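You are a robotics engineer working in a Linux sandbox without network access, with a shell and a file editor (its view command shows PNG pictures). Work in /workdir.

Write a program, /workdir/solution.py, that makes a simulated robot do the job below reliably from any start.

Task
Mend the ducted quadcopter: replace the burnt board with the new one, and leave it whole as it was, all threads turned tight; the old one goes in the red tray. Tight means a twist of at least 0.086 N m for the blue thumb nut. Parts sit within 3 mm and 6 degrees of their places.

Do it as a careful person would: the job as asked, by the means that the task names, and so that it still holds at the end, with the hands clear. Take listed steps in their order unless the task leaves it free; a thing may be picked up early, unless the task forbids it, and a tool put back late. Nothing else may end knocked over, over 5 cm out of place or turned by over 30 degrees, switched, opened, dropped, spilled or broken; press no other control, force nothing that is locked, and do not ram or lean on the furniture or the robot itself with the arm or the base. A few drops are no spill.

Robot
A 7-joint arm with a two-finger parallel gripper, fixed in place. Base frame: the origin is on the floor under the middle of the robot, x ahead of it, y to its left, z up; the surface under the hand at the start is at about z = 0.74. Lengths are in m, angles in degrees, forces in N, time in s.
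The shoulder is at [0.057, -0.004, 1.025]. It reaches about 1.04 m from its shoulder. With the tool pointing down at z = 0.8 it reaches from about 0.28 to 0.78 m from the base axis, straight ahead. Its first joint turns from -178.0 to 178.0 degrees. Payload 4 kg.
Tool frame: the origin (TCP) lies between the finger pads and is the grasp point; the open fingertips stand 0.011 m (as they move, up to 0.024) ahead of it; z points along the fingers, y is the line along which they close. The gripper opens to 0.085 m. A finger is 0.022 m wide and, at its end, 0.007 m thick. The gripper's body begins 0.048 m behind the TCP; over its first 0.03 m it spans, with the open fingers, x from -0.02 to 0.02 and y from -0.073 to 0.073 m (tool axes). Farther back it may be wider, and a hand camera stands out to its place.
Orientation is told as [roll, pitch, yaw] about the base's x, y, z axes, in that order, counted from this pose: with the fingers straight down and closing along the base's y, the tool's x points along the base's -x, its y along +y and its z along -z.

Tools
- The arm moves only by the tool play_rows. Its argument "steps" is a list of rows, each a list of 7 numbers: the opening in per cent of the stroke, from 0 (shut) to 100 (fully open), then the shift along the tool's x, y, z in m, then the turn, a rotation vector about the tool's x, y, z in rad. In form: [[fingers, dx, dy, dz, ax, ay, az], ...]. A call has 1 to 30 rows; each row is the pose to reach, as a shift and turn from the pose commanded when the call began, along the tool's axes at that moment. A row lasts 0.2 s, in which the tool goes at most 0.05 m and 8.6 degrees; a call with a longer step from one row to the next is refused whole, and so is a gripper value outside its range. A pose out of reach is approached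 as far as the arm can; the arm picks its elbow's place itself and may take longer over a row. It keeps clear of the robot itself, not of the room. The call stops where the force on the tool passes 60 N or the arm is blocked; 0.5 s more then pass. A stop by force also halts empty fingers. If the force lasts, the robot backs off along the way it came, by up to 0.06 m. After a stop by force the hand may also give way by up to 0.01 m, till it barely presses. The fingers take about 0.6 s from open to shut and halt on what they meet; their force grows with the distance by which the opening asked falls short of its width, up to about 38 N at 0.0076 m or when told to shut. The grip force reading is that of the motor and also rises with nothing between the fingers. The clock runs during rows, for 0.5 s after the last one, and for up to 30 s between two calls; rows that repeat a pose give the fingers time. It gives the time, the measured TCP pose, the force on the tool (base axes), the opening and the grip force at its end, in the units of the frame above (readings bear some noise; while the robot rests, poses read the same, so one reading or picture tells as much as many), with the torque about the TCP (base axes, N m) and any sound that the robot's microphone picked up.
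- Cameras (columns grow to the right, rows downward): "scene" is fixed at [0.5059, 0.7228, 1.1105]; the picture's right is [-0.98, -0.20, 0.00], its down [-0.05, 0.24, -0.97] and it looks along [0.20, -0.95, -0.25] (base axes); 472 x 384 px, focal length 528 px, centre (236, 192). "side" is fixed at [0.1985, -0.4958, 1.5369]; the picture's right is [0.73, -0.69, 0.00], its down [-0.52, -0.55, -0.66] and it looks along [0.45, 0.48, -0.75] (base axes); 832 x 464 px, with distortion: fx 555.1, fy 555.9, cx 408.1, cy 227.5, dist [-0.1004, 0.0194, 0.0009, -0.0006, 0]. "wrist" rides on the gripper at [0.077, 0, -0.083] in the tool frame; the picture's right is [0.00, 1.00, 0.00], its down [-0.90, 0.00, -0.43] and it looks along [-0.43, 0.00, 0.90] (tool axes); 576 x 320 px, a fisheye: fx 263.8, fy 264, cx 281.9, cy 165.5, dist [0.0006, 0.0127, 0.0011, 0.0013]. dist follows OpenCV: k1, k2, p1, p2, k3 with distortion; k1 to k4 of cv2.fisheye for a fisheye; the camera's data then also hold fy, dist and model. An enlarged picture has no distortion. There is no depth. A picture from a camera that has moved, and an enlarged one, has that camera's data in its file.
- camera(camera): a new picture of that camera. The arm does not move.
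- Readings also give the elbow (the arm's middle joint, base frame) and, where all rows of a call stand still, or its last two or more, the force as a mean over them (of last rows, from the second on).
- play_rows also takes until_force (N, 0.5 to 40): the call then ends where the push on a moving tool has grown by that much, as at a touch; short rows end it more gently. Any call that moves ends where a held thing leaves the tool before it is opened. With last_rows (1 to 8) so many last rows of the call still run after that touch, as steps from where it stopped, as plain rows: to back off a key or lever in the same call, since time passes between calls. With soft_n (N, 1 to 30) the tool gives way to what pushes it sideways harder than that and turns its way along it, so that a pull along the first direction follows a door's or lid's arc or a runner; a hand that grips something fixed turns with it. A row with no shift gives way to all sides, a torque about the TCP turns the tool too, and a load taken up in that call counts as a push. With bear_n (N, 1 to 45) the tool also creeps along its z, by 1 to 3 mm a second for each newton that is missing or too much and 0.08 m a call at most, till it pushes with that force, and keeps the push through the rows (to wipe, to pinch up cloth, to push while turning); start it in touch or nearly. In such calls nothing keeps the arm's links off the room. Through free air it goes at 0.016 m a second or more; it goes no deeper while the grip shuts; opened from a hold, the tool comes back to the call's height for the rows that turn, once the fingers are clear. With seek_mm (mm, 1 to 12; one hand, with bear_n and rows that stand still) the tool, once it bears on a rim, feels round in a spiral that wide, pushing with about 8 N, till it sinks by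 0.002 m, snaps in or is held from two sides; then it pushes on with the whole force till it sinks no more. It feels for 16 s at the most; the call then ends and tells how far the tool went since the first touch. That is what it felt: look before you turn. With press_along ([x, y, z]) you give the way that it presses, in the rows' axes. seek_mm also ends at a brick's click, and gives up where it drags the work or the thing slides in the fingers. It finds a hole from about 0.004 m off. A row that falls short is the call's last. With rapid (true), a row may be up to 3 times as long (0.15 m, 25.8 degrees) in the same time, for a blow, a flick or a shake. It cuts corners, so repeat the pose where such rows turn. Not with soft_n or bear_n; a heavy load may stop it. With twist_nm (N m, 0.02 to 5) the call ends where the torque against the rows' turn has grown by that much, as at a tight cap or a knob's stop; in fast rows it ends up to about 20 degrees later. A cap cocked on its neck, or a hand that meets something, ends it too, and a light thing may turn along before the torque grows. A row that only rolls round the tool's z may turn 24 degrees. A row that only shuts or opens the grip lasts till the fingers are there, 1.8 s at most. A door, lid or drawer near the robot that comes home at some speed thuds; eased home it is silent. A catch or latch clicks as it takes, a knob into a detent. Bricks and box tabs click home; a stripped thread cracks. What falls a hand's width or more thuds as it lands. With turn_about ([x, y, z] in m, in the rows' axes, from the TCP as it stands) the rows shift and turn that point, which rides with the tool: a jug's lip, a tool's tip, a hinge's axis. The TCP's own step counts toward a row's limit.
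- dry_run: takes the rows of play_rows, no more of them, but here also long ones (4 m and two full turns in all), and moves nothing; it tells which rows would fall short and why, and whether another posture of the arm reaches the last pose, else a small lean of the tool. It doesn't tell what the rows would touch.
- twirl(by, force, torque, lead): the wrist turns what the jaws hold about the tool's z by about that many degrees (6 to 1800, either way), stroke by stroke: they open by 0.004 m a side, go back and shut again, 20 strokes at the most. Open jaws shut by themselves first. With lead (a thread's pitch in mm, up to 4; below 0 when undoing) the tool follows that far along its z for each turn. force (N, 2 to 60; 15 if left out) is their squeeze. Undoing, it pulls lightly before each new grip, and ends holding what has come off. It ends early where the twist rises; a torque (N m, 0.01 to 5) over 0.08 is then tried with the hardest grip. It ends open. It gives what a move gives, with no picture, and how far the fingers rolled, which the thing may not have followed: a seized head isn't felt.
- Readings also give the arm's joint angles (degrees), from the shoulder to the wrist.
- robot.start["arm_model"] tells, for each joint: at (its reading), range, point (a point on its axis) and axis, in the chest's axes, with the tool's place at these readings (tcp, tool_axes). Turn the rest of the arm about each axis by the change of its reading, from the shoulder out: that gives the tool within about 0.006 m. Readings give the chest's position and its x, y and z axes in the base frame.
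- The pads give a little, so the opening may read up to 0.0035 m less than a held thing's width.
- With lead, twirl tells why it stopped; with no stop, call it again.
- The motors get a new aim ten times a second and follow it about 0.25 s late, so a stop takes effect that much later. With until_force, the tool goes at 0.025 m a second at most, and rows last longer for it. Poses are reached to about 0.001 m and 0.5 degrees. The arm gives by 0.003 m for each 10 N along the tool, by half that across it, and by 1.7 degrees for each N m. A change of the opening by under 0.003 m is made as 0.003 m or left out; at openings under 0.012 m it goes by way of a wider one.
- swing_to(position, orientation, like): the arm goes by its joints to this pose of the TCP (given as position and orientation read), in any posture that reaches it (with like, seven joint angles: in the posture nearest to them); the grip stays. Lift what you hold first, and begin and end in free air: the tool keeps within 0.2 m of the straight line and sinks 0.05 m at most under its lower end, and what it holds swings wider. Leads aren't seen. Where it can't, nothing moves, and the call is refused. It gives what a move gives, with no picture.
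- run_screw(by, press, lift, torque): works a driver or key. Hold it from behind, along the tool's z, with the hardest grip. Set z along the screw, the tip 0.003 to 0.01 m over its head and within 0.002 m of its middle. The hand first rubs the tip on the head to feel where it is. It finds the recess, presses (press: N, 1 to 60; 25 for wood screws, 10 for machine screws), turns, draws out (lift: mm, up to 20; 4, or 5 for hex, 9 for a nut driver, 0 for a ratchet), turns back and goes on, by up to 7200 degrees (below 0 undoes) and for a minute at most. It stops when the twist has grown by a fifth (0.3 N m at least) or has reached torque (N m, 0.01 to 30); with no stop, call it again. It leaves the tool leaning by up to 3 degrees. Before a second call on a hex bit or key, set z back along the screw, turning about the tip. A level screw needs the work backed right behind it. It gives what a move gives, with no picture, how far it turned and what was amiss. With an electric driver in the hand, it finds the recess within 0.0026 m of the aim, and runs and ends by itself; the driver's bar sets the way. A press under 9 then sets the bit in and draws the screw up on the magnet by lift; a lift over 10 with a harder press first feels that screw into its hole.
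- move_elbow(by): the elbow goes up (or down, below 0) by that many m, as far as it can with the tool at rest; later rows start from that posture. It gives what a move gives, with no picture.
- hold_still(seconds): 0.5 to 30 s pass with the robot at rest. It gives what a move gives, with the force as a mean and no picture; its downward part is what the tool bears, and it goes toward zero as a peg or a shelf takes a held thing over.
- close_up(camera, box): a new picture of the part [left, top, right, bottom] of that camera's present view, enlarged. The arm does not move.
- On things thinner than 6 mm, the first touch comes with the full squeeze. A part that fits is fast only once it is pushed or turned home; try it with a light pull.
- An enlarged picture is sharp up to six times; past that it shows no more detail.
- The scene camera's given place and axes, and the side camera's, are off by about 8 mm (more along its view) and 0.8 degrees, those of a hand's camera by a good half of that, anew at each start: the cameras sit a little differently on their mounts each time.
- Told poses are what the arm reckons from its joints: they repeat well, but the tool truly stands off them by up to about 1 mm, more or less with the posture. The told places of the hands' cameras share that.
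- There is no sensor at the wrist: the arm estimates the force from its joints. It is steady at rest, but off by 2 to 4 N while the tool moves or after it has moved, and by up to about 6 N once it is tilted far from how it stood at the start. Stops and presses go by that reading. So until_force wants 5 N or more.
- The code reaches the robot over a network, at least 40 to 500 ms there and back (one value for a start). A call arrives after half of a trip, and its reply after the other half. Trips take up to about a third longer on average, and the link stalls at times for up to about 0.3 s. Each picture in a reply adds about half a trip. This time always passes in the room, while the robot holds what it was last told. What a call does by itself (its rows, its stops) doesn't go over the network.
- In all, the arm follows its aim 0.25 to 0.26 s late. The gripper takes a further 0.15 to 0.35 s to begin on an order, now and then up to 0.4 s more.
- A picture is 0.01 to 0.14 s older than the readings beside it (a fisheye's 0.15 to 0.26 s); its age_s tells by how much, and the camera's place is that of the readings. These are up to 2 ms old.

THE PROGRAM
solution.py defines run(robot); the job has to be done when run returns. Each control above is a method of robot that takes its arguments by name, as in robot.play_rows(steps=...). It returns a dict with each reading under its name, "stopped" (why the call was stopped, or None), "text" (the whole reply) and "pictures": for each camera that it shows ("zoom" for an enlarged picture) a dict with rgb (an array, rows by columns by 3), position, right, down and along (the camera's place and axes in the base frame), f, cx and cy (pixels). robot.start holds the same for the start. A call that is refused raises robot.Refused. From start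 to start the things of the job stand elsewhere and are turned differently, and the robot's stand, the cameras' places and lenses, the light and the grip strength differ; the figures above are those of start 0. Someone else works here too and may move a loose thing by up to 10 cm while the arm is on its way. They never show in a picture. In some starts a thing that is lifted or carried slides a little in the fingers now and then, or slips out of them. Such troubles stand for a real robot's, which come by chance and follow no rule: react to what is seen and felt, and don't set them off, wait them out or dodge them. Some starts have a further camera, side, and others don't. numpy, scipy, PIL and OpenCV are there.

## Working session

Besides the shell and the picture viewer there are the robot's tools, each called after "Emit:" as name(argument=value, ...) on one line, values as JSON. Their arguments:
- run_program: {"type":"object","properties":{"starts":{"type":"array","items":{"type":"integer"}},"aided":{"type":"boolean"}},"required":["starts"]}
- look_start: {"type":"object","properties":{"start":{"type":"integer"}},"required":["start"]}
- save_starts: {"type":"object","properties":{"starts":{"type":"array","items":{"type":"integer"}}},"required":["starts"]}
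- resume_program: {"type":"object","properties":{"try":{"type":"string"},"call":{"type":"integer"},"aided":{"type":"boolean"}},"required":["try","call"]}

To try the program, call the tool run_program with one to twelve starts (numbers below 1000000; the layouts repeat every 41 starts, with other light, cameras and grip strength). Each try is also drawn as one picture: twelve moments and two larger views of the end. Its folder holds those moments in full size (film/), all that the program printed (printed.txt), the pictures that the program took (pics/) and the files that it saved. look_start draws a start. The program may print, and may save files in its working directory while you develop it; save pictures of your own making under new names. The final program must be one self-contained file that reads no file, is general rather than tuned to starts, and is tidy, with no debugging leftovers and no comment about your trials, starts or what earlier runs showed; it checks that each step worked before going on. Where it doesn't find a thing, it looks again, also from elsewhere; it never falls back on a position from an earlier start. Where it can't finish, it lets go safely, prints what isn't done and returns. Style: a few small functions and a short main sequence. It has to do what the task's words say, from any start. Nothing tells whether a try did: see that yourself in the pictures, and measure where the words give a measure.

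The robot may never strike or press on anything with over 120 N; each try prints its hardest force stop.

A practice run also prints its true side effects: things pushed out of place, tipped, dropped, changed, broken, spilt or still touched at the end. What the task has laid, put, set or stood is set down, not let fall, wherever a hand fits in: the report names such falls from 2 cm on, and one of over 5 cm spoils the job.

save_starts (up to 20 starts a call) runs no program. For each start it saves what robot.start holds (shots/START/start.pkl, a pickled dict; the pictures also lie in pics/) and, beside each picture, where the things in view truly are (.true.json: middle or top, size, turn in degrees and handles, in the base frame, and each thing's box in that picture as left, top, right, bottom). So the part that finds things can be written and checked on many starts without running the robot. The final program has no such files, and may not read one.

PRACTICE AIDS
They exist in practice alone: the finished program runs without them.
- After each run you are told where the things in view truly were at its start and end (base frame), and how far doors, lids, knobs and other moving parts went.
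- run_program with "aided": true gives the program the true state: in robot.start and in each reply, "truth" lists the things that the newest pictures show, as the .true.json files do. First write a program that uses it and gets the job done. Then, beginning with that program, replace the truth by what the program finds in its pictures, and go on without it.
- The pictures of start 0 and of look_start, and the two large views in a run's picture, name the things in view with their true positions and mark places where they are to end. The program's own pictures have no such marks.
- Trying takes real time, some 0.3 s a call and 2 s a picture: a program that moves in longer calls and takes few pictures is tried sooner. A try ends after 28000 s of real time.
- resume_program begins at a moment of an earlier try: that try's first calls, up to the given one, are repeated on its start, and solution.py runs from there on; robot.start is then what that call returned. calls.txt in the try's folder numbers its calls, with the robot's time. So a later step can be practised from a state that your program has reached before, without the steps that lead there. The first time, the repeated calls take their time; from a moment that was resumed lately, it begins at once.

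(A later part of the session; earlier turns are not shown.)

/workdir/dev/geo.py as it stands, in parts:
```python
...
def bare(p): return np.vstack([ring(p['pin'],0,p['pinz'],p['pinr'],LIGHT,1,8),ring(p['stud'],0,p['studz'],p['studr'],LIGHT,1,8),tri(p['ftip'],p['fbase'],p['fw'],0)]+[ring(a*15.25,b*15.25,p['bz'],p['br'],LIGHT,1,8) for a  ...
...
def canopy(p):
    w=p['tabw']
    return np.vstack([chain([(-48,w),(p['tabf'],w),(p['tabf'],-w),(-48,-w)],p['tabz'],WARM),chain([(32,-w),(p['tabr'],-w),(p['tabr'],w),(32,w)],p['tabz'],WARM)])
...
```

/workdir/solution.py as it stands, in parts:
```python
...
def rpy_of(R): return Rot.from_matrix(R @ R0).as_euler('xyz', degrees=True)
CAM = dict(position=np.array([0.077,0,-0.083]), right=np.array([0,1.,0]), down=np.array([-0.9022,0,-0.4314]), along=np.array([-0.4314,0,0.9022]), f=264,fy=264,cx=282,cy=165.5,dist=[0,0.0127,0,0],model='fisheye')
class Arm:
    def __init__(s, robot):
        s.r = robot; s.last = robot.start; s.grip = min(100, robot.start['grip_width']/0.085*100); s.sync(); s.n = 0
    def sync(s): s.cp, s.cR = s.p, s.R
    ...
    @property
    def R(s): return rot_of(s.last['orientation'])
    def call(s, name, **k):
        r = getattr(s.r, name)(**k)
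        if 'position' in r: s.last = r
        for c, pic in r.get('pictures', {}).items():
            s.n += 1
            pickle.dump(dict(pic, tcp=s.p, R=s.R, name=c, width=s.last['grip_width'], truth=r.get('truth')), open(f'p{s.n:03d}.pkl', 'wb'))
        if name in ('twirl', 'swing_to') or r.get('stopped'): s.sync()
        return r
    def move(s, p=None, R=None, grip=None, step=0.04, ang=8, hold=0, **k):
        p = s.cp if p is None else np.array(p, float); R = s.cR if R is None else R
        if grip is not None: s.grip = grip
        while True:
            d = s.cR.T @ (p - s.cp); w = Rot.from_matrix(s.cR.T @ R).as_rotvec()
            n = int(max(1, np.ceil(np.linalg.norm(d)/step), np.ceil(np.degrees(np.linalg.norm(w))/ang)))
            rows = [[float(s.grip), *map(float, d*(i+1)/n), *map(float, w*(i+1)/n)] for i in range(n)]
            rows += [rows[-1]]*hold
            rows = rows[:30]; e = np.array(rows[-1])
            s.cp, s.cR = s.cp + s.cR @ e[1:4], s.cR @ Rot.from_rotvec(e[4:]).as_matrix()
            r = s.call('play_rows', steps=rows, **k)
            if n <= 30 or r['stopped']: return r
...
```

View /tmp/m.png

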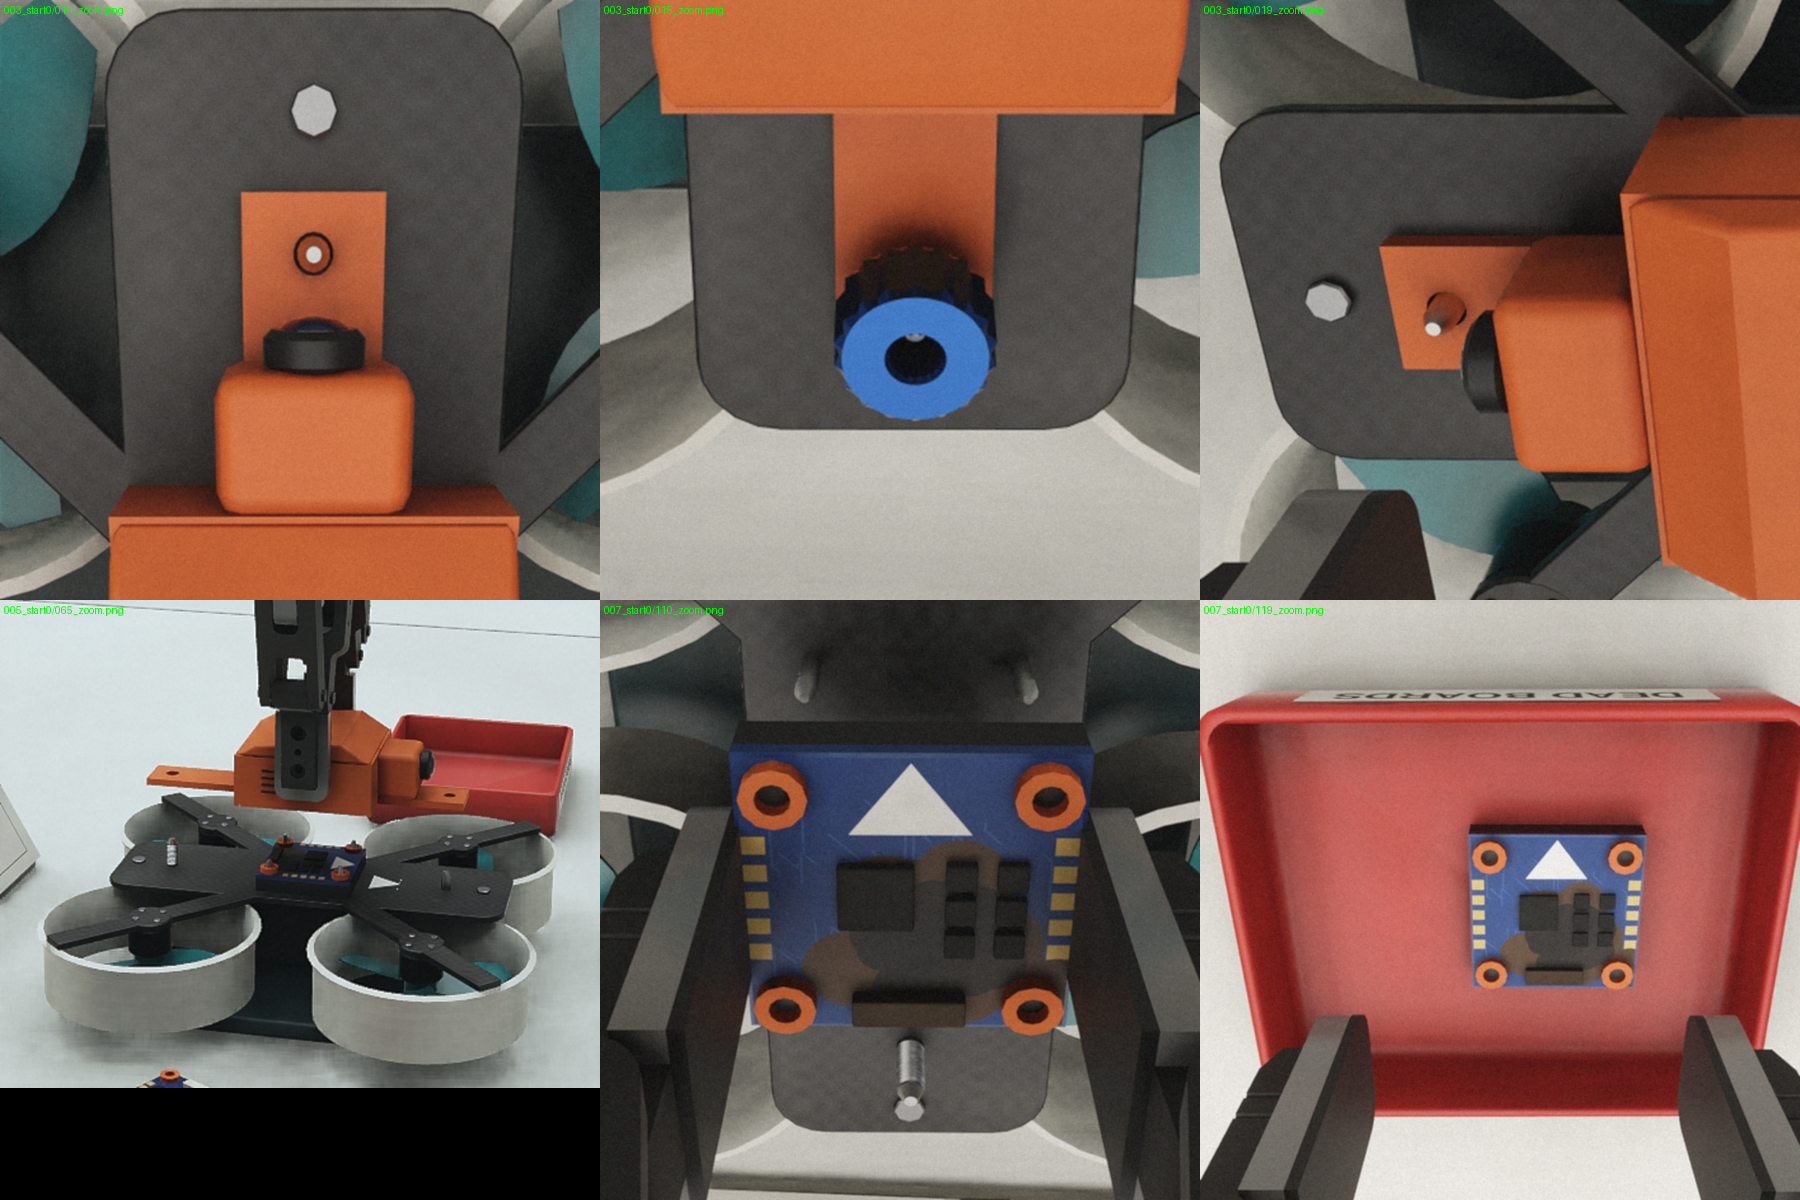

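```bash
cd /workdir; cat > dev/core.py <<'E'
"""Mends the ducted quadcopter: nut off, canopy off, boards swapped, canopy on, nut tight.

Lengths are in mm and angles in degrees; a pose is a 4 x 4 matrix.
The hand's frame lies at the TCP, with z up the arm and x toward the camera.
The drone's frame lies in the middle of its top plate, with x toward the tail.
A part's frame lies in the middle of its underside and, once fitted, runs as the drone's.
"""
from dataclasses import dataclass, field
from itertools import product

import cv2
import numpy as np
from numpy.lib.stride_tricks import sliding_window_view
from numpy.linalg import inv, norm
from scipy.ndimage import map_coordinates
from scipy.optimize import least_squares
from scipy.spatial.transform import Rotation

TABLE = 740            # rough height of the table
STAND = 46.8           # the drone's plate over the table
CRUISE = 68            # the TCP over the plate while it travels
PITCH = 0.8            # of the nut's thread
TIGHT = 0.12           # N m
TOUCH = 7              # N
TRIES = 6
CELL = 3               # of the map of the table
MAP = np.arange(-900, 900, CELL)
LIGHT, WARM, COLD, TINT = range(4)


class Trouble(Exception):
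    """A step did not work out."""


# ---------------------------------------------------------------- poses

def pose(x=0, y=0, z=0, roll=0, pitch=0, yaw=0):
    matrix = np.eye(4)
    matrix[:3, :3] = Rotation.from_euler('xyz', [roll, pitch, yaw], degrees=True).as_matrix()
    matrix[:3, 3] = x, y, z
    return matrix


def numbers(frame):
    return np.r_[frame[:3, 3], Rotation.from_matrix(frame[:3, :3]).as_euler('xyz', degrees=True)]


def placed(frame, points):
    return points @ frame[:3, :3].T + frame[:3, 3]


def raised(frame, by):
    return pose(z=by) @ frame


def heading(frame):
    return np.degrees(np.arctan2(frame[1, 0], frame[0, 0]))


def bearing(frame):
    return np.degrees(np.arctan2(frame[1, 3], frame[0, 3]))


def tilt(frame):
    return np.degrees(np.arccos(np.clip(frame[2, 2], -1, 1)))


def twist(hand):
    """How far the wrist is rolled from 'camera outward'; the joint ends near 180."""
    return heading(pose(yaw=-bearing(hand)) @ hand)


def gap(one, other):
    """Distance and angle between two poses."""
    change = inv(one) @ other
    return norm(change[:3, 3]), np.degrees(Rotation.from_matrix(change[:3, :3]).magnitude())


def between(start, goal, share):
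    """A pose on the way, which runs round the robot and never past the wrist's end."""
    ends = [np.r_[bearing(end), numbers(pose(yaw=-bearing(end)) @ end)] for end in (start, goal)]
    around, *rest = ends[0] + share * (ends[1] - ends[0])
    return pose(yaw=around) @ pose(*rest)


# ---------------------------------------------------------------- what things look like
# An outline has a row for each edge point: x, y, z, the outward normal, the colour layer that
# is higher on the inside, the height of a wall of that colour below it, and a group number.

def ring(x, y, z, radius, layer, count=16, wall=0):
    """The rim of a disc or, with a radius below 0, of a hole."""
    angles = (np.arange(count) + 0.5) * 2 * np.pi / count
    return [[x + radius * np.cos(a), y + radius * np.sin(a), z,
             np.cos(a), np.sin(a), layer, wall] for a in angles]


def path(corners, z, layer, count=8, wall=0):
    """Straight edges through corners, listed anticlockwise."""
    rows = []
    for start, end in zip(np.array(corners[:-1]), np.array(corners[1:])):
        dx, dy = (end - start) / norm(end - start)
        rows += [[*point, z, dy, -dx, layer, wall]
                 for point in np.linspace(start, end, count + 2)[1:-1]]
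    return rows


def box(x, y, half_x, half_y):
    return [(x + a * half_x, y + b * half_y)
            for a, b in ((1, 1), (-1, 1), (-1, -1), (1, -1), (1, 1))]


def outline(*groups):
    return np.array([[*row, number] for number, rows in enumerate(groups) for row in rows])


CORNERS = np.array(list(product((-1, 1), repeat=2)))
DUCTS = 56 * CORNERS
FRAME = outline(sum((ring(*duct + 4.5 * corner, 0.5, 1.3, LIGHT, 8)
                     for duct in DUCTS for corner in CORNERS), [])
                + ring(-74, 0, 1.2, 2.65, LIGHT) + ring(76, 0, 1.2, 2.65, LIGHT))
NUT = outline(ring(0, 0, 14, 8.15, COLD, 40), ring(0, 0, 14, -3.13, COLD, 24))
CANOPY = outline(path([(26, -9), (71, -9), (71, 9), (26, 9)], 3, TINT, 12, wall=3)
                 + path([(-50, 9), (-65, 9), (-65, -9), (-50, -9)], 3, TINT, 6, wall=3)
                 + ring(62, 0, 3, -3, TINT, 12, wall=3) + ring(-58, 0, 3, -2.5, TINT, 12, wall=3)
                 + path([(25.5, -25.5), (25.5, -11)], 20, TINT, wall=20)
                 + path([(25.5, 11), (25.5, 25.5)], 20, TINT, wall=20)
                 + path([(-25.5, 25.5), (-25.5, 14)], 20, TINT, wall=20)
                 + path([(-25.5, -14), (-25.5, -25.5)], 20, TINT, wall=20)
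                 + path([(-13, -24), (13, -24)], 30, TINT, wall=30)
                 + path([(13, 24), (-13, 24)], 30, TINT, wall=30))
GROMMETS = sum((ring(*15.25 * corner, 9, radius, WARM, 12)
                for corner in CORNERS for radius in (3.85, -1.9)), [])
ARROW = path([(-18.95, 0), (-9.3, -7.28), (-9.3, 7.28), (-18.95, 0)], 7, LIGHT)
BOARD = GROMMETS + path(box(0, 0, 20, 20), 7, COLD)
WHITE_PLUG = path(box(16, 0, 2.2, 8), 9, LIGHT, 5)
TRAY = outline(path(box(0, 0, 50, 60), 25, TINT, 12, wall=25))


@dataclass(eq=False)
class Part:
    name: str
    outline: np.ndarray
    hue: float
    area: float                  # of that hue, seen from above
    radius: float
    headings: range              # that look different
    width: float = 0             # between the jaws
    tips: float = 0              # the fingertips over the underside, when held
    turns: tuple = ()            # headings of the hand that can hold it
    leeway: float = 0            # how far off its middle it may be held for fitting
    place: np.ndarray = field(default_factory=pose)
    pins: float = 12.3           # what it has to clear on its way into place
    unlike: np.ndarray = None    # an outline that its double has and it has not
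    pose: np.ndarray = None      # where it was last seen
    held: np.ndarray = None      # its pose in the hand


# ---------------------------------------------------------------- pictures

def project(lens, points):
    """Pixels of points that are given in the camera's frame."""
    x, y, z = np.moveaxis(points, -1, 0)
    scale = 1 / np.maximum(z, 1)
    if lens.get('model') == 'fisheye':
        off_axis = np.hypot(x, y) + 1e-9
        angle = np.arctan2(off_axis, z)
        scale = angle * np.polyval([*lens['dist'][::-1], 1], angle ** 2) / off_axis
    return np.stack([lens['cx'] + lens['f'] * scale * x,
                     lens['cy'] + lens.get('fy', lens['f']) * scale * y], -1)


def silhouette(shape, frame, eye):
    """Points and normals of an outline; a wall that faces the eye shows its foot."""
    normals = shape[:, 3:5] @ frame[:3, :2].T
    points = placed(frame, shape[:, :3])
    facing = ((eye - points) * normals).sum(1) > 0
    return points - np.outer(facing * shape[:, 6], frame[:3, 2]), normals


class View:
    """A picture of the hand camera and the pose that the hand had."""

    def __init__(self, picture, hand, mount):
        self.lens, self.hand, self.camera = picture, hand, hand @ mount
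        self.rgb = picture['rgb'].astype(np.float32) / 255
        soft = cv2.GaussianBlur(self.rgb, (0, 0), 1)
        warm = soft[..., 0] - soft[..., 2]
        self.layers = np.dstack([soft.min(2), warm, -warm, warm / (soft.sum(2) + 0.3)])

    def pixels(self, points):
        return project(self.lens, placed(inv(self.camera), points))

    def from_above(self, image, xs, ys, z):
        """The image laid out on a level grid, indexed by x and y."""
        grid = np.stack(np.broadcast_arrays(xs[:, None], ys, z), -1)
        return cv2.remap(image, self.pixels(grid).astype(np.float32), None, cv2.INTER_LINEAR)

    def edges(self, shape, frame, reach):
        """Seeks each edge point across its edge. Gives which are found and a function
        that tells by how many mm the outline misses them when it has another pose."""
        eye = self.camera[:3, 3]
        points, normals = silhouette(shape, frame, eye)
        at = self.pixels(points)
        along = self.pixels(points + 0.1 * np.cross(frame[:3, 2], normals)) - at
        across = along[:, ::-1] * [1, -1] / norm(along, axis=1, keepdims=True)
        across *= np.sign(((self.pixels(points + 0.1 * normals) - at) * across).sum(1))[:, None]
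        pixel = np.median(0.1 / norm(along, axis=1))
        span = max(2, round(reach / pixel))
        u, v = (at + np.arange(-span - 1, span + 2)[:, None, None] * across).T
        layer = np.broadcast_to(shape[:, 5:6], u.shape)
        profile = map_coordinates(self.layers, [v, u, layer], order=1, cval=np.nan)
        drop = np.nan_to_num(profile[:, :-2] - profile[:, 2:])
        best = drop[:, 1:-1].argmax(1) + 1
        before, peak, after = (drop[np.arange(len(shape)), best + k] for k in (-1, 0, 1))
        found = peak > np.maximum(0.025, np.maximum(before, after))
        offset = best - span + 0.5 * (before - after) / np.minimum(before - 2 * peak + after, -1e-6)
        seen, local = at + offset[:, None] * across, placed(inv(frame), points)
        return found, lambda other: (
            pixel * ((self.pixels(placed(other, local)) - seen) * across).sum(1)[found])


def score(shape, found):
    """The share of edge points found, in the group that has the least."""
    return min(found[shape[:, 7] == group].mean() for group in set(shape[:, 7]))


def fit(view, shape, guess, slack=(3, 3, 3, 4, 4, 4)):
    """Moves an outline onto the picture's edges; gives its pose and its score."""
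    change = np.zeros(6)
    for reach in (3, 2, 1.2, 0.6, 0.6):
        found, misses = view.edges(shape, guess @ pose(*change * slack), reach)
        change = least_squares(lambda c: np.r_[misses(guess @ pose(*c * slack)), 0.2 * c], change,
                               loss='cauchy', f_scale=reach / 4, max_nfev=12).x
    return guess @ pose(*change * slack), score(shape, found)


def search(view, shape, guess, headings, span=30):
    """Slides and turns an outline over the picture; gives the likeliest poses."""
    eye, level = view.camera[:3, 3], guess[2, 3] + shape[:, 2].mean()
    half = int(span + 1.5 * norm(shape[:, :2], axis=1).max())
    steps = np.arange(-half, half + 0.5, 0.5)
    flat = view.from_above(view.layers, guess[0, 3] + steps, guess[1, 3] + steps, level)
    slope = np.stack(np.gradient(cv2.GaussianBlur(flat, (0, 0), 1.6)[::2, ::2], axis=(0, 1)))
    slope /= norm(slope, axis=0) + 0.03
    windows = sliding_window_view(slope.transpose(3, 0, 1, 2).copy(), (2 * span + 1,) * 2, (2, 3))
    groups = shape[:, 7].astype(int)
    weights = -1 / np.sqrt(np.bincount(groups))[groups, None]
    matches = []
    for yaw in headings:
        turned = guess @ pose(yaw=yaw)
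        points, normals = silhouette(shape, turned, eye)
        points = eye + (points - eye) * (level - eye[2]) / (points[:, 2:] - eye[2])
        cells = np.rint(points[:, :2] - guess[:2, 3]).astype(int) + half - span
        i, j = cells.clip(0, 2 * (half - span)).T
        match = np.tensordot((normals[:, :2] * weights).astype(np.float32),
                             windows[shape[:, 5].astype(int), :, i, j], 2)
        x, y = np.unravel_index(match.argmax(), match.shape)
        matches.append((match.max(), pose(x - span, y - span) @ turned))
    return [frame for _, frame in sorted(matches, key=lambda m: -m[0])[:4]]


def colours(view, z):
    """Hue, saturation and value on the map of the table, for things at height z."""
    return cv2.split(cv2.cvtColor(view.from_above(view.rgb, MAP, MAP, z), cv2.COLOR_RGB2HSV))


def blobs(view, part, z):
    """Places within reach that have the part's colour and about its size, likeliest first."""
    hue, saturation, value = colours(view, z + part.outline[:, 2].mean())
    mask = (abs((hue - part.hue + 180) % 360 - 180) < 14) & (saturation > 0.25) & (value > 0.15)
    mask = cv2.morphologyEx(mask.astype(np.uint8), cv2.MORPH_CLOSE, np.ones((5, 5)))
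    _, _, stats, middles = cv2.connectedComponentsWithStats(mask)
    misfits = abs(np.log(stats[:, cv2.CC_STAT_AREA] * CELL ** 2 / part.area))
    places = MAP[0] + CELL * middles[:, ::-1]
    return [pose(*places[i], z, yaw=bearing(pose(*places[i]))) for i in misfits.argsort()
            if misfits[i] < 2 and 280 < norm(places[i]) < 880][:6]


# ---------------------------------------------------------------- the arm

def fingertips(opening):
    """How far the fingertips stand below the TCP."""
    return np.interp(opening, [0, 17, 40.5, 51, 64, 85], [24, 24.3, 22.5, 20.9, 18, 11.1])


def hand_points(opening):
    """Corners of the fingers, knuckles, body and camera in the hand's frame."""
    inner = opening / 2
    corners = [(11, inner, 0), (11, inner + 7, 0), (11, inner + 13, 7), (14, inner + 31, 42),
               (19, 67, 95)]
    points = [(a * x, b * y, z) for x, y, z in corners for a in (-1, 0, 1) for b in (-1, 1)]
    points += [(x, y, 100) for x in (-53, 97) for y in (-22, 22)]
    return np.array(points) - [0, 0, fingertips(opening)]


def spare_reach(hand):
    return 735 - norm(placed(hand, np.array([0, 0, 309.5])) - [60, 0, 1025])


class Arm:
    def __init__(self, robot):
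        self.robot, self.opening, self.holding = robot, 85, False
        self.read(robot.start)
        self.lens = lens = robot.start['pictures']['wrist']
        camera = pose(*1000 * np.array(lens['position']))
        axes = np.c_[lens['right'], lens['down'], lens['along']]
        camera[:3, :3] = Rotation.from_matrix(axes).as_matrix()
        self.mount = inv(self.hand) @ camera

    def read(self, reply):
        self.hand = pose(*1000 * np.array(reply['position']), *reply['orientation']) @ pose(yaw=180)
        self.width, self.stopped = 1000 * reply['grip_width'], reply['stopped'] or ''

    def call(self, name, **arguments):
        self.read(getattr(self.robot, name)(**arguments))

    def swing(self, goal):
        """Brings the arm to a pose with its elbow up and its wrist unwound."""
        *position, roll, pitch, yaw = numbers(goal @ pose(yaw=180))
        self.call('swing_to', position=[float(p / 1000) for p in position],
                  orientation=[float(roll), float(pitch), float(yaw)],
                  like=[float(bearing(goal)), 25, 0, 80, 0, 75, 0])

    def move(self, goal, step=30, **guard):
        """Goes to a pose; with a guard, tells whether it touched something on the way."""
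        while True:
            way = [between(self.hand, goal, share) for share in np.linspace(0, 1, 9)]
            length, angle = 8 * np.max([gap(*pair) for pair in zip(way, way[1:])], axis=0)
            count = int(max(length / step, angle / 7.5)) + 1
            rows = []
            for k in range(min(count, 22)):
                change = inv(self.hand) @ between(self.hand, goal, (k + 1) / count)
                turn = Rotation.from_matrix(change[:3, :3]).as_rotvec()
                row = np.r_[change[:3, 3] / 1000, turn] * [1, -1, -1, 1, -1, -1]
                rows.append([self.opening / 0.85, *row.tolist()])
            expected = self.hand @ change
            self.call('play_rows', steps=rows, **guard)
            if self.holding and self.width < 5:
                self.holding = False
                raise Trouble('the part slipped out of the fingers')
            if self.stopped and not guard:
                raise Trouble(self.stopped)
            if not self.stopped and gap(self.hand, expected)[0] > 8:
                raise Trouble('the arm fell short of its goal')
            if self.stopped or count == len(rows):
                return bool(self.stopped)

    def feel(self, goal, step=2, force=TOUCH):
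        return self.move(goal, step, until_force=force)

    def grip(self, opening):
        self.opening, self.holding = opening, False
        self.call('play_rows', steps=[[opening / 0.85, 0, 0, 0, 0, 0, 0]] * 4)

    def picture(self):
        return View(self.robot.camera(camera='wrist')['pictures']['wrist'], self.hand, self.mount)

    def close_up(self, points):
        """An enlarged picture of as much of these points as is in view."""
        pixels = project(self.lens, placed(inv(self.hand @ self.mount), points))
        size = self.lens['rgb'].shape[1::-1]
        middle = np.clip((pixels.max(0) + pixels.min(0)) / 2, 0, size)
        half = np.maximum(np.ptp(pixels, axis=0) / 2 + 4, 40)
        corners = np.clip([middle - half, middle + half], 0, size).astype(int)
        reply = self.robot.close_up(camera='wrist', box=corners.ravel().tolist())
        return View(reply['pictures']['zoom'], self.hand, self.mount)


# ---------------------------------------------------------------- finding things

class Job:
    """The arm, the parts and what is known of where they are."""

    def __init__(self, robot):
        self.arm = Arm(robot)
        self.drone = None
        self.bare = np.zeros((len(MAP), len(MAP)), bool)
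        board = dict(hue=226, area=1200, radius=29, headings=range(0, 360, 5), width=40, tips=1,
                     turns=(0, 90, -90, 180), leeway=8)
        self.old = Part('burnt board', outline(BOARD, ARROW), unlike=outline(WHITE_PLUG), **board)
        self.new = Part('new board', outline(BOARD, ARROW, WHITE_PLUG), **board)
        self.canopy = Part('canopy', CANOPY, 22, 4000, 72, range(0, 360, 3), width=50.6, tips=4,
                           turns=(0, 180), leeway=10)
        self.nut = Part('nut', NUT, 215, 350, 10, range(1), width=17.5, tips=3.7,
                        turns=(0, 45, -45, 90, -90), leeway=0.8, place=pose(62, 0, 3), pins=9)
        self.tray = Part('tray', TRAY, 358, 13000, 78, range(-90, 90, 3))

    @property
    def table(self):
        return TABLE if self.drone is None else self.drone[2, 3] - STAND

    def aloft(self, hand):
        """That pose of the hand, drawn back along the fingers to the travelling height."""
        return hand @ pose(z=max(0, self.table + STAND + CRUISE - hand[2, 3]) / hand[2, 2])

    def travel(self, goal):
        for stop in (self.aloft(self.arm.hand), self.aloft(goal), goal):
            if max(gap(self.arm.hand, stop)) > 2:
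                self.arm.move(stop)


def look(arm, shape, frame, margin):
    points = placed(frame, shape[:, :3])
    return arm.close_up(np.vstack([points + [*margin * corner, 0] for corner in CORNERS]))


def recognise(view, part, guesses, enough=0.5):
    """Notes the part's pose if it shows at one of the guesses."""
    frame, quality = max((fit(view, part.outline, guess) for guess in guesses), key=lambda f: f[1])
    if quality < enough:
        return False
    if part.unlike is not None and view.edges(part.unlike, frame, 0.6)[0].mean() > 0.5:
        return False
    part.pose = frame
    return True


def spot(arm, part, guess):
    """Looks for the part round a rough place, at any heading."""
    view = look(arm, part.outline[:1] * 0, guess, part.radius + 25)
    return recognise(view, part, search(view, part.outline, guess, part.headings))


def see(arm, part):
    """Looks whether the part is still about where it was, and takes its pose anew."""
    return recognise(look(arm, part.outline, part.pose, 8), part, [part.pose], 0.45)


def lookout(around, radius):
    return pose(yaw=around) @ pose(radius, 0, TABLE + 300, pitch=-15)


def survey(job):
    """A wide picture; what it shows of bare table goes into the map."""
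    view = job.arm.picture()
    _, saturation, value = colours(view, job.table)
    job.bare |= (saturation < 0.2) & (value > 0.65 * np.percentile(value[value > 0], 90))
    return view


def locate(job, part):
    """Seeks a part from where the hand is, and then from several places high up."""
    for stop in [None, *product((0, 20, -20), (600, 480))]:
        if stop:
            job.travel(lookout(bearing(job.drone) + stop[0], stop[1]))
        view = survey(job)
        if any(spot(job.arm, part, guess) for guess in blobs(view, part, job.table)):
            return
    raise Trouble(f'the {part.name} is nowhere to be seen')


def find_drone(job):
    arm, first = job.arm, bearing(job.arm.hand)
    arm.swing(lookout(first, 500))
    for around in first + np.array([0, 30, -30, 60, -60, 100, -100]):
        arm.move(lookout(np.clip(around, -170, 170), 500))
        for guess in blobs(survey(job), job.canopy, TABLE + STAND):
            if spot(arm, job.canopy, guess):
                frame, quality = fit(look(arm, FRAME, job.canopy.pose, 10), FRAME, job.canopy.pose)
                if quality > 0.4:
                    job.drone = pose(*frame[:3, 3], yaw=heading(frame))
                    return
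    raise Trouble('the quadcopter is nowhere to be seen')


def see_drone(job):
    """Takes the drone's pose anew from where the hand is; the arm errs with its posture."""
    view = look(job.arm, FRAME, job.drone, 8)
    frame, quality = fit(view, FRAME, job.drone, (2, 2, 1, 0.05, 0.05, 1))
    if quality < 0.25:
        raise Trouble('the frame does not show')
    job.drone = pose(*frame[:3, 3], yaw=heading(frame))


def calibrate(job):
    """Finds how the camera sits on the hand, from views all round and a touch on the canopy."""
    arm, sightings = job.arm, []
    for x, y, yaw in ((0, -15, 80), (0, 15, -80), (-70, 0, 0), (-20, 0, 0)):
        job.travel(job.drone @ pose(x, y, CRUISE + 10, yaw=yaw))
        view = look(arm, FRAME, job.drone, 22)
        frame, quality = max((fit(view, FRAME, guess) for guess in
                              search(view, FRAME, job.drone, range(-3, 4), 20)), key=lambda f: f[1])
        if quality > 0.4:
            sightings.append((view.hand, inv(view.camera) @ frame))
    if len(sightings) < 3:
        raise Trouble('the frame does not show')

    def unpack(c):
        return arm.mount @ pose(*c[:6]), job.drone @ pose(*c[6:9], yaw=c[9])

    def misses(c):
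        mount, drone = unpack(c)
        errors = [numbers(inv(drone) @ hand @ mount @ seen) for hand, seen in sightings]
        return np.r_[np.ravel(errors * np.array([1, 1, 1, 1, 1, 2])), c[:6] * np.repeat([0.03, 0.2], 3)]

    arm.mount, job.drone = unpack(least_squares(misses, np.zeros(10), loss='soft_l1').x)
    arm.grip(12)
    roof = job.drone @ pose(z=30 + fingertips(12))
    job.travel(raised(roof, 20))
    if not arm.feel(raised(roof, -20), 1.5):
        raise Trouble('the fingers did not meet the canopy')
    error = arm.hand[2, 3] - roof[2, 3]
    arm.mount, job.drone = raised(arm.mount, error), raised(job.drone, error)
    arm.move(job.aloft(arm.hand))
    arm.grip(85)
    for part in (job.nut, job.canopy, job.old):
        part.pose = job.drone @ part.place


def get_bearings(job):
    find_drone(job)
    job.travel(lookout(bearing(job.drone), 600))
    locate(job, job.new)
    locate(job, job.tray)
    job.travel(lookout(bearing(job.drone), 450))
    survey(job)
    calibrate(job)


# ---------------------------------------------------------------- picking up and setting down

def clearance(job, part, points):
    """How near points come to the ducts, the leaflet behind the tail, or other parts."""
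    x, y, z = placed(inv(job.drone), points).T
    leaflet = max(100, (inv(job.drone) @ part.pose)[0, 3] + 32) + 0.55 * (z + STAND)
    gaps = [leaflet - x] + [np.maximum(np.hypot(x - a, y - b) - 47, z) for a, b in DUCTS]
    for other in (job.tray, job.nut, job.canopy, job.new):
        if other is not part:
            local, size = placed(inv(other.pose), points), abs(other.outline[:, :3]).max(0)
            gaps.append((abs(local) - size).max(1))
    return np.min(gaps)


def fittable(job, part, held):
    """Whether a part that is held like this can go straight into its place."""
    hand = job.drone @ part.place @ inv(held)
    return abs(held[0, 3]) < part.leeway and tilt(held) < 4 and abs(twist(hand)) < 135


def choose_grasp(job, part, shunned):
    """The hand's pose in the part's frame: clear of other things, within reach, and plain."""
    points, options = hand_points(part.width + 8), []
    offsets = (0, 7, -7, 14, -14) if part.radius > 20 else (0,)
    for turn, offset, lean in product(part.turns, offsets, (0, 9, -9, 18, -18)):
        tips = pose(offset, 0, part.tips + 11 * abs(np.sin(np.radians(lean))), pitch=lean)
        grasp = pose(yaw=turn) @ tips @ pose(z=fingertips(part.width))
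        grasp[2, 3] += max(0, job.table + 1.5 - placed(part.pose @ grasp, points)[:, 2].min())
        hand = part.pose @ grasp
        way = np.vstack([placed(hand @ pose(z=back), points) for back in (0, 15, 30, 45)])
        cost = (3 * max(0, 6 - clearance(job, part, way))
                + 3 * max(0, 8 - spare_reach(job.aloft(hand))) + 3 * max(0, abs(twist(hand)) - 150)
                + 0.3 * abs(offset) + 0.3 * abs(lean) + 0.01 * abs(turn) + grasp[2, 3]
                + 4 * (not fittable(job, part, inv(grasp))) + 10 * shunned.count(turn % 180))
        options.append((cost, turn, grasp))
    return min(options, key=lambda option: option[0])[1:]


def check_grip(job, part):
    """Takes the part's pose in the hand anew; it may have slid."""
    arm = job.arm
    expected = arm.hand @ part.held
    view = look(arm, part.outline, expected, 10)
    if not (recognise(view, part, [expected], 0.45) or recognise(
            view, part, search(view, part.outline, expected, [0], 15), 0.4)):
        raise Trouble(f'the {part.name} does not sit well in the fingers')
    part.held = inv(arm.hand) @ part.pose


def pick_up(job, part):
    arm, shunned = job.arm, []
    for _ in range(TRIES):
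        turn, grasp = choose_grasp(job, part, shunned)
        job.travel(job.aloft(part.pose @ grasp))
        arm.grip(part.width + 8)
        if not see(arm, part):
            locate(job, part)
            continue
        arm.feel(part.pose @ grasp @ pose(z=30 - part.tips + 6 * (part is job.canopy)), 5)
        if not see(arm, part):
            continue
        arm.feel(part.pose @ grasp @ pose(z=12), 5)
        arm.feel(part.pose @ grasp)
        if gap(arm.hand, part.pose @ grasp)[0] > 3:
            shunned.append(turn % 180)
            continue
        arm.grip(0)
        if abs(arm.width - part.width) < 2.5:
            arm.holding, part.held = True, inv(arm.hand) @ part.pose
            arm.move(raised(arm.hand, 16), 3)
            check_grip(job, part)
            return
        arm.grip(part.width + 12)
    raise Trouble(f'the {part.name} cannot be gripped')


def release(job, part):
    job.arm.grip(part.width + 8)
    part.pose, part.held = job.arm.hand @ part.held, None
    job.arm.move(job.aloft(job.arm.hand), 15)


def over(part, spot):
    """The hand's pose that stands the held part on a spot; the spot's heading is the hand's."""
    return spot @ pose(yaw=heading(part.held)) @ inv(part.held)


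def set_down(job, part, spot):
    """Lowers the part till it stands and lets go; keeps hold if something is in the way."""
    job.travel(job.aloft(over(part, spot)))
    job.arm.feel(raised(over(part, spot), 12), 5)
    check_grip(job, part)
    job.arm.feel(raised(over(part, spot), -3), 1.5)
    if job.arm.hand[2, 3] - over(part, spot)[2, 3] > 3:
        return False
    release(job, part)
    return True


def park(job, part):
    """Stands the held part on bare table between the robot and the drone."""
    x, y = np.meshgrid(MAP, MAP, indexing='ij')
    room = CELL * cv2.distanceTransform(job.bare.astype(np.uint8), cv2.DIST_L2, 5)
    taken = [(job.drone, 125)] + [(other.pose, other.radius + 15) for other in
                                  (job.tray, job.nut, job.canopy, job.new) if other is not part]
    nose = (job.drone @ pose(-150))[:3, 3]
    for _ in range(3):
        for frame, radius in taken:
            room = np.minimum(room, np.hypot(x - frame[0, 3], y - frame[1, 3]) - radius)
        cost = (np.hypot(x - nose[0], y - nose[1]) + 20 * np.maximum(0, part.radius + 25 - room)
                + 20 * np.maximum(0, abs(np.hypot(x, y) - 520) - 150))
        spot = pose(x.flat[cost.argmin()], y.flat[cost.argmin()], job.table)
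        if set_down(job, part, spot @ pose(yaw=bearing(spot) - heading(part.held) / 2)):
            return
        taken.append((spot, part.radius + 30))
    raise Trouble(f'there is no room for the {part.name}')


def lay_in_tray(job, part):
    for _ in range(3):
        job.travel(job.aloft(over(part, job.tray.pose)))
        if not see(job.arm, job.tray):
            locate(job, job.tray)
        elif set_down(job, part, pose(*job.tray.pose[:2, 3], job.table + 3, yaw=heading(job.tray.pose))):
            return
    raise Trouble(f'the {part.name} does not go into the tray')


# ---------------------------------------------------------------- taking apart and fitting

def insert(job, part, depth=0):
    """Lines the held part up with its place and lowers it to that height over it."""
    arm = job.arm

    def goal(height):
        return raised(job.drone @ part.place @ inv(part.held), height)

    job.travel(job.aloft(goal(0)))
    for _ in range(3):
        arm.move(goal(part.pins + 7), 8)
        check_grip(job, part)
        see_drone(job)
        if not fittable(job, part, part.held):
            break
        arm.move(goal(part.pins + 2), 2)
        arm.feel(goal(depth - 2), 1)
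        if arm.hand[2, 3] < goal(depth + 1)[2, 3]:
            return
    raise Trouble(f'the {part.name} does not go into its place')


def in_place(job, part):
    see_drone(job)
    home = part.pose = job.drone @ part.place
    if not see(job.arm, part):
        return False
    return gap(home, part.pose)[0] < 1.5 and gap(home, part.pose)[1] < 4


def take_for_fitting(job, part):
    pick_up(job, part)
    if not fittable(job, part, part.held):
        park(job, part)
        pick_up(job, part)


def fit_part(job, part):
    take_for_fitting(job, part)
    insert(job, part)
    release(job, part)
    if not in_place(job, part):
        raise Trouble(f'the {part.name} does not sit in its place')


def turn_nut(job, way, sign, **limit):
    """Twirls till the tool's reply holds the sign that is waited for."""
    for _ in range(4):
        job.arm.call('twirl', by=1440 * way, lead=PITCH * way, force=25, **limit)
        if sign in job.arm.stopped:
            return
    raise Trouble('the nut does not follow its thread')


def remove_nut(job):
    arm, nut = job.arm, job.nut
    if gap(nut.pose, job.drone @ nut.place)[0] > 8:
        return
    grasp = pose(z=nut.tips + fingertips(nut.width))
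    job.travel(job.aloft(nut.pose @ grasp))
    arm.grip(nut.width + 10)
    arm.feel(nut.pose @ grasp @ pose(z=16), 5)
    see_drone(job)
    arm.feel(job.drone @ nut.place @ grasp)
    turn_nut(job, -1, 'come off')
    arm.grip(0)
    arm.holding, nut.held = True, inv(grasp)
    nut.pose = raised(nut.pose, 16)
    arm.move(raised(arm.hand, 16), 3)
    park(job, nut)


def remove_canopy(job):
    pick_up(job, job.canopy)
    park(job, job.canopy)


def remove_old_board(job):
    pick_up(job, job.old)
    lay_in_tray(job, job.old)


def fit_new_board(job):
    fit_part(job, job.new)


def fit_canopy(job):
    fit_part(job, job.canopy)


def tighten_nut(job):
    arm, nut = job.arm, job.nut
    take_for_fitting(job, nut)
    insert(job, nut, 5.5)
    arm.holding = False
    turn_nut(job, 1, 'torque asked for', torque=TIGHT)
    release(job, nut)
    job.travel(job.aloft(job.drone @ nut.place))
    if not in_place(job, nut):
        raise Trouble('the nut does not sit on the canopy')


def let_go(job):
    """Sets down whatever is held and brings the hand clear."""
    arm = job.arm
    for part in (job.nut, job.canopy, job.old, job.new):
        if part.held is not None and arm.holding:
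            park(job, part)
        part.held = None
    arm.grip(min(85, arm.width + 8))
    arm.move(job.aloft(arm.hand))


def persist(job, step):
    """Does a step, and does it again after a mishap."""
    for _ in range(TRIES):
        try:
            return step(job)
        except Trouble as trouble:
            print(f'{step.__name__}: {trouble}')
            let_go(job)
    raise Trouble('too many mishaps')


STEPS = [get_bearings, remove_nut, remove_canopy, remove_old_board,
         fit_new_board, fit_canopy, tighten_nut]


def run(robot):
    job, to_do = Job(robot), list(STEPS)
    try:
        while to_do:
            persist(job, to_do[0])
            to_do.pop(0)
        job.arm.move(lookout(bearing(job.drone), 500))
        print('The quadcopter is mended.')
    except (Trouble, robot.Refused) as trouble:
        print(f'Stopped: {trouble}. Not done:', ', '.join(step.__name__ for step in to_do))
E
cat > dev/hooks.py <<'E'


# ================= development hooks =================
import pickle as _pk, time as _tm, traceback as _tb
from PIL import Image as _Im
np.set_printoptions(precision=2, suppress=True, linewidth=170)
_S = dict(n=0, calls=0, truth=None, job=None, views=[], clock=0)
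def _rel(T):
    j = _S['job']
    return numbers(T if j is None or j.drone is None else inv(j.drone) @ T)
class _Proxy:
    def __init__(s, r): s.r = r; s.start = r.start; s.Refused = r.Refused
    def __getattr__(s, name):
        def f(**k):
            r = getattr(s.r, name)(**k); _S['calls'] += 1
            if r.get('truth'): _S['truth'] = r['truth']
            if 'position' in r:
                H = pose(*1000 * np.array(r['position']), *r['orientation']) @ pose(yaw=180)
                ex = {a: b for a, b in k.items() if a != 'steps'}
                if 'steps' in k: ex['n'] = len(k['steps']); ex['g'] = round(k['steps'][0][0] * .85)
                print(f"  #{_S['calls']} t{r['clock']:.0f} {name} {ex} -> {_rel(H)} F{r['force']} w{r['grip_width']*1000:.1f} j7 {r['joint angles'][6]:.0f}")
                known = ('clock','position','orientation','force','wrist_torque','grip_width','gripper_force','joint','elbow','chest','mean force')
                for l in r['text'].split('\n'):
                    if l and not l.startswith(known): print('      >', l[:200])
            else:
                _S['n'] = _S['calls']
            return r
        return f
_View_init = View.__init__
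def _vi(s, picture, hand, mount):
    _View_init(s, picture, hand, mount); s.n = _S['n']
    if SAVE: _pk.dump(dict(picture={k: v for k, v in picture.items() if k != 'rgb'}, jpg=cv2.imencode('.png', picture['rgb'])[1], hand=hand, mount=mount, truth=_S['truth'], drone=None if _S['job'] is None else _S['job'].drone), open(f'v{s.n:03d}.pkl', 'wb'))
View.__init__ = _vi
_fit = fit
def fit(view, shape, guess, *a):
    T, q = _fit(view, shape, guess, *a)
    found, misses = view.edges(shape, T, 0.6); m = misses(T)
    print(f"    fit v{view.n} n{len(shape)} q{q:.2f} {[round(float(found[shape[:,7]==g].mean()),2) for g in sorted(set(shape[:,7]))]} res{np.median(abs(m)) if len(m) else 0:.3f} at {_rel(T)} moved {numbers(inv(guess) @ T)}")
    if SAVE and q >= getattr(view, 'best', 0):
        view.best = q; im = view.lens['rgb'].copy()
        for p, o in zip(view.pixels(silhouette(shape, T, view.camera[:3, 3])[0]), found):
            if abs(p).max() < 5000: cv2.circle(im, (int(round(p[0])), int(round(p[1]))), 1, (0, 255, 0) if o else (255, 0, 255), -1)
        _Im.fromarray(im).save(f'o{view.n:03d}.jpg', quality=88)
    return T, q
_recognise = recognise
def recognise(view, part, *a, **k):
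    ok = _recognise(view, part, *a, **k)
    t = [t for t in _S['truth'] or [] if t['name'].endswith(part.name)]
    print(f"   {part.name} {'seen' if ok else 'NOT seen'}", numbers(part.pose) if ok else '', {k: t[0].get(k) for k in ('centre', 'top', 'yaw', 'tilt', 'foot_top_z') if k in t[0]} if t else '')
    return ok
_check_grip = check_grip
def check_grip(job, part):
    b = part.held; _check_grip(job, part); print('   held', numbers(part.held), 'was', numbers(b))
_calibrate = calibrate
def calibrate(job):
    m = job.arm.mount; _calibrate(job); print('   mount change', numbers(inv(m) @ job.arm.mount), 'drone', numbers(job.drone))
_choose = choose_grasp
def choose_grasp(job, part, sh):
    t, g = _choose(job, part, sh); h = part.pose @ g
    print('   grasp', part.name, numbers(g), 'clear %.1f reach %.1f twist %.0f' % (clearance(job, part, placed(h, hand_points(part.width + 8))), spare_reach(job.aloft(h)), twist(h)))
    return t, g
_Job_init = Job.__init__
def _ji(s, robot):
    _Job_init(s, robot); _S['job'] = s
    if STATE:
        import base64, zlib
        st = _pk.loads(zlib.decompress(base64.b64decode(STATE))); s.arm.mount = st['mount']; s.drone = st['drone']; s.bare = st['bare']; s.arm.opening = st['opening']; _S['calls'] = st['calls']
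        for k, v in st['parts'].items(): getattr(s, k).pose = v
        s.arm.lens = dict(st['lens'], rgb=np.zeros((320, 576, 3), np.uint8))
Job.__init__ = _ji
_persist = persist
def persist(job, step):
    print('=====', step.__name__, 'after call', _S['calls'], 'cpu %.0f' % _tm.process_time())
    _pk.dump(dict(mount=job.arm.mount, drone=job.drone, bare=job.bare, opening=job.arm.opening, calls=_S['calls'], lens={k: v for k, v in job.arm.lens.items() if k != 'rgb'},
                  parts={k: getattr(job, k).pose for k in ('old', 'new', 'canopy', 'nut', 'tray')}), open(f'state_{step.__name__}.pkl', 'wb'))
    return _persist(job, step)
_run = run
def run(robot):
    names = [s.__name__ for s in STEPS]
    STEPS[:] = STEPS[names.index(FIRST) if FIRST else 0: names.index(LAST) + 1 if LAST else None]
    p = _Proxy(robot)
    if STATE and 'wrist' not in robot.start.get('pictures', {}):
        p.start = dict(robot.start, pictures=dict(wrist=dict(position=[0, 0, 0], right=[1, 0, 0], down=[0, 1, 0], along=[0, 0, 1])))
    try: _run(p)
    except Exception: _tb.print_exc(file=__import__('sys').stdout)
E
cat > dev/build.py <<'E'
"""python3 dev/build.py [clean] [last=STEP] [from=RUN_DIR:STEP] [save=0] [extra=FILE]"""
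import sys, base64, zlib, pickle
a = dict(x.split('=') if '=' in x else (x, 1) for x in sys.argv[1:])
src = open('/workdir/dev/core.py').read()
if 'clean' not in a:
    st = first = None
    if 'from' in a:
        d, first = a['from'].split(':'); raw = open(f'{d}/state_{first}.pkl', 'rb').read()
        st = base64.b64encode(zlib.compress(raw)).decode(); print('resume at call', pickle.loads(raw)['calls'])
    src += f"\nSAVE = {a.get('save', 1)}\nSTATE = {st!r}\nFIRST = {first!r}\nLAST = {a.get('last')!r}\n" + open('/workdir/dev/hooks.py').read()
    if 'extra' in a: src += open(a['extra']).read()
open('/workdir/solution.py', 'w').write(src); compile(src, 'solution.py', 'exec')
E
python3 dev/build.py last=get_bearings; python3 -c "import solution"
```

```text
(no output)
```

Emit:
run_program(starts=[0], aided=true)

```text
start 0: the program ran to its end; ended at 158 s after 85 calls; force stops 0; side effects: none; picture: runs/009_start0/film.png
truly, at the start (base frame, m): new board middle [0.686, 0.071, 0.744], turned 150.0 degrees; orange canopy middle [0.663, -0.065, 0.802], turned -90.0 degrees; blue thumb nut middle [0.722, -0.065, 0.797], turned -90.0 degrees; red tray top [0.62, -0.315, 0.743], turned -90.0 degrees; antistatic pad middle [0.61, 0.155, 0.744], turned -90.0 degrees
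truly, at the end (base frame, m): new board middle [0.686, 0.071, 0.744], turned 150.0 degrees; orange canopy middle [0.663, -0.065, 0.802], turned -90.0 degrees; blue thumb nut middle [0.722, -0.065, 0.797], turned -90.0 degrees; red tray top [0.62, -0.315, 0.743], turned -90.0 degrees; antistatic pad middle [0.61, 0.155, 0.744], turned -90.0 degrees; red tray middle [0.62, -0.315, 0.752], turned -90.0 degrees
moved [ 0.34 -0.21  0.36  0.59  0.17 -0.99]
    fit v74 n160 q0.94 [0.94] res0.029 at [ 1.35 -2.21  0.36  0.59  0.16  0.  ] moved [-2.48 -3.34  0.36  0.59  0.16  3.  ]
  #75 t139 play_rows {'n': 11, 'g': 85} -> [-70.13  -0.34  78.32  -0.    -0.1    0.4 ] F[3.4, -0.9, 0.9] w85.1 j7 -6
    fit v76 n160 q0.72 [0.72] res0.021 at [ 4.43  0.4   0.15 -0.07  0.61  0.07] moved [ 0.43  0.4   0.15 -0.07  0.61  0.07]
    fit v76 n160 q0.72 [0.72] res0.021 at [ 4.43  0.4   0.15 -0.07  0.61  0.07] moved [ 0.42 -0.6   0.15 -0.07  0.61 -0.93]
    fit v76 n160 q0.72 [0.72] res0.021 at [ 4.43  0.4   0.15 -0.07  0.61  0.07] moved [ 0.42  0.41  0.15 -0.07  0.61  1.07]
    fit v76 n160 q0.47 [0.47] res0.108 at [ 4.5   3.09  1.59 -3.82 -0.56  1.54] moved [-0.49  0.1   1.59 -3.82 -0.56 -0.46]
  #77 t141 play_rows {'n': 2, 'g': 85} -> [-20.23  -0.55  78.52  -0.     0.2   -0.1 ] F[2.1, 1.0, 1.0] w85.1 j7 -5
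    fit v78 n160 q0.93 [0.93] res0.029 at [ 4.46  0.19  0.68 -0.15  0.55  0.12] moved [ 0.46  0.19  0.68 -0.15  0.55  0.12]
    fit v78 n160 q0.93 [0.93] res0.029 at [ 4.46  0.19  0.68 -0.15  0.55  0.12] moved [ 0.46  0.18  0.68 -0.15  0.55 -0.88]
    fit v78 n160 q0.93 [0.93] res0.029 at [ 4.46  0.19  0.68 -0.15  0.55  0.12] moved [ 0.45  0.2   0.68 -0.15  0.55  1.12]
    fit v78 n160 q0.41 [0.41] res0.118 at [ 5.27 -0.68 -2.35  0.39 -2.66  0.8 ] moved [-0.68  1.35 -2.35  0.39 -2.66 -1.2 ]
  #79 t144 play_rows {'n': 4, 'g': 12} -> [-21.93  -1.6   78.18   0.1    0.1   -0.01] F[2.4, 1.2, 0.4] w11.6 j7 -5
  #80 t145 play_rows {'n': 1, 'g': 12} -> [ 0.16  1.01 73.58  0.1   0.3   0.09] F[1.2, -0.3, 1.0] w11.6 j7 -5
  #81 t150 play_rows {'until_force': 7, 'n': 22, 'g': 12} -> [ 0.17 -1.09 43.88 -0.    0.1  -0.01] F[1.2, -0.5, 4.2] w11.6 j7 -6
  #82 t152 play_rows {'until_force': 7, 'n': 7, 'g': 12} -> [-0.03 -1.09 43.98 -0.    0.2  -0.01] F[2.3, 0.4, 2.7] w11.6 j7 -6
      > stopped in row 5: the force on the tool changed by as much as was asked; the commanded pose now lies on the row's line, as far along as the tool got
  #83 t153 play_rows {'n': 1, 'g': 12} -> [-0.43 -1.19 67.61  0.2  -0.3  -0.01] F[2.6, 1.9, 2.1] w11.6 j7 -6
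  #84 t155 play_rows {'n': 4, 'g': 85} -> [-0.23 -1.19 67.71  0.2  -0.3  -0.01] F[2.6, 1.9, 2.3] w84.7 j7 -6
   mount change [ 0.01 -0.46 11.14  0.58 -0.23  0.27] drone [660.13 -64.81 786.59   0.     0.    -0.29]
  #85 t157 play_rows {'n': 9, 'g': 85} -> [-163.31   15.37  253.41   -0.1   -14.8    -5.31] F[1.2, -0.3, 2.4] w84.7 j7 -5
The quadcopter is mended.
```

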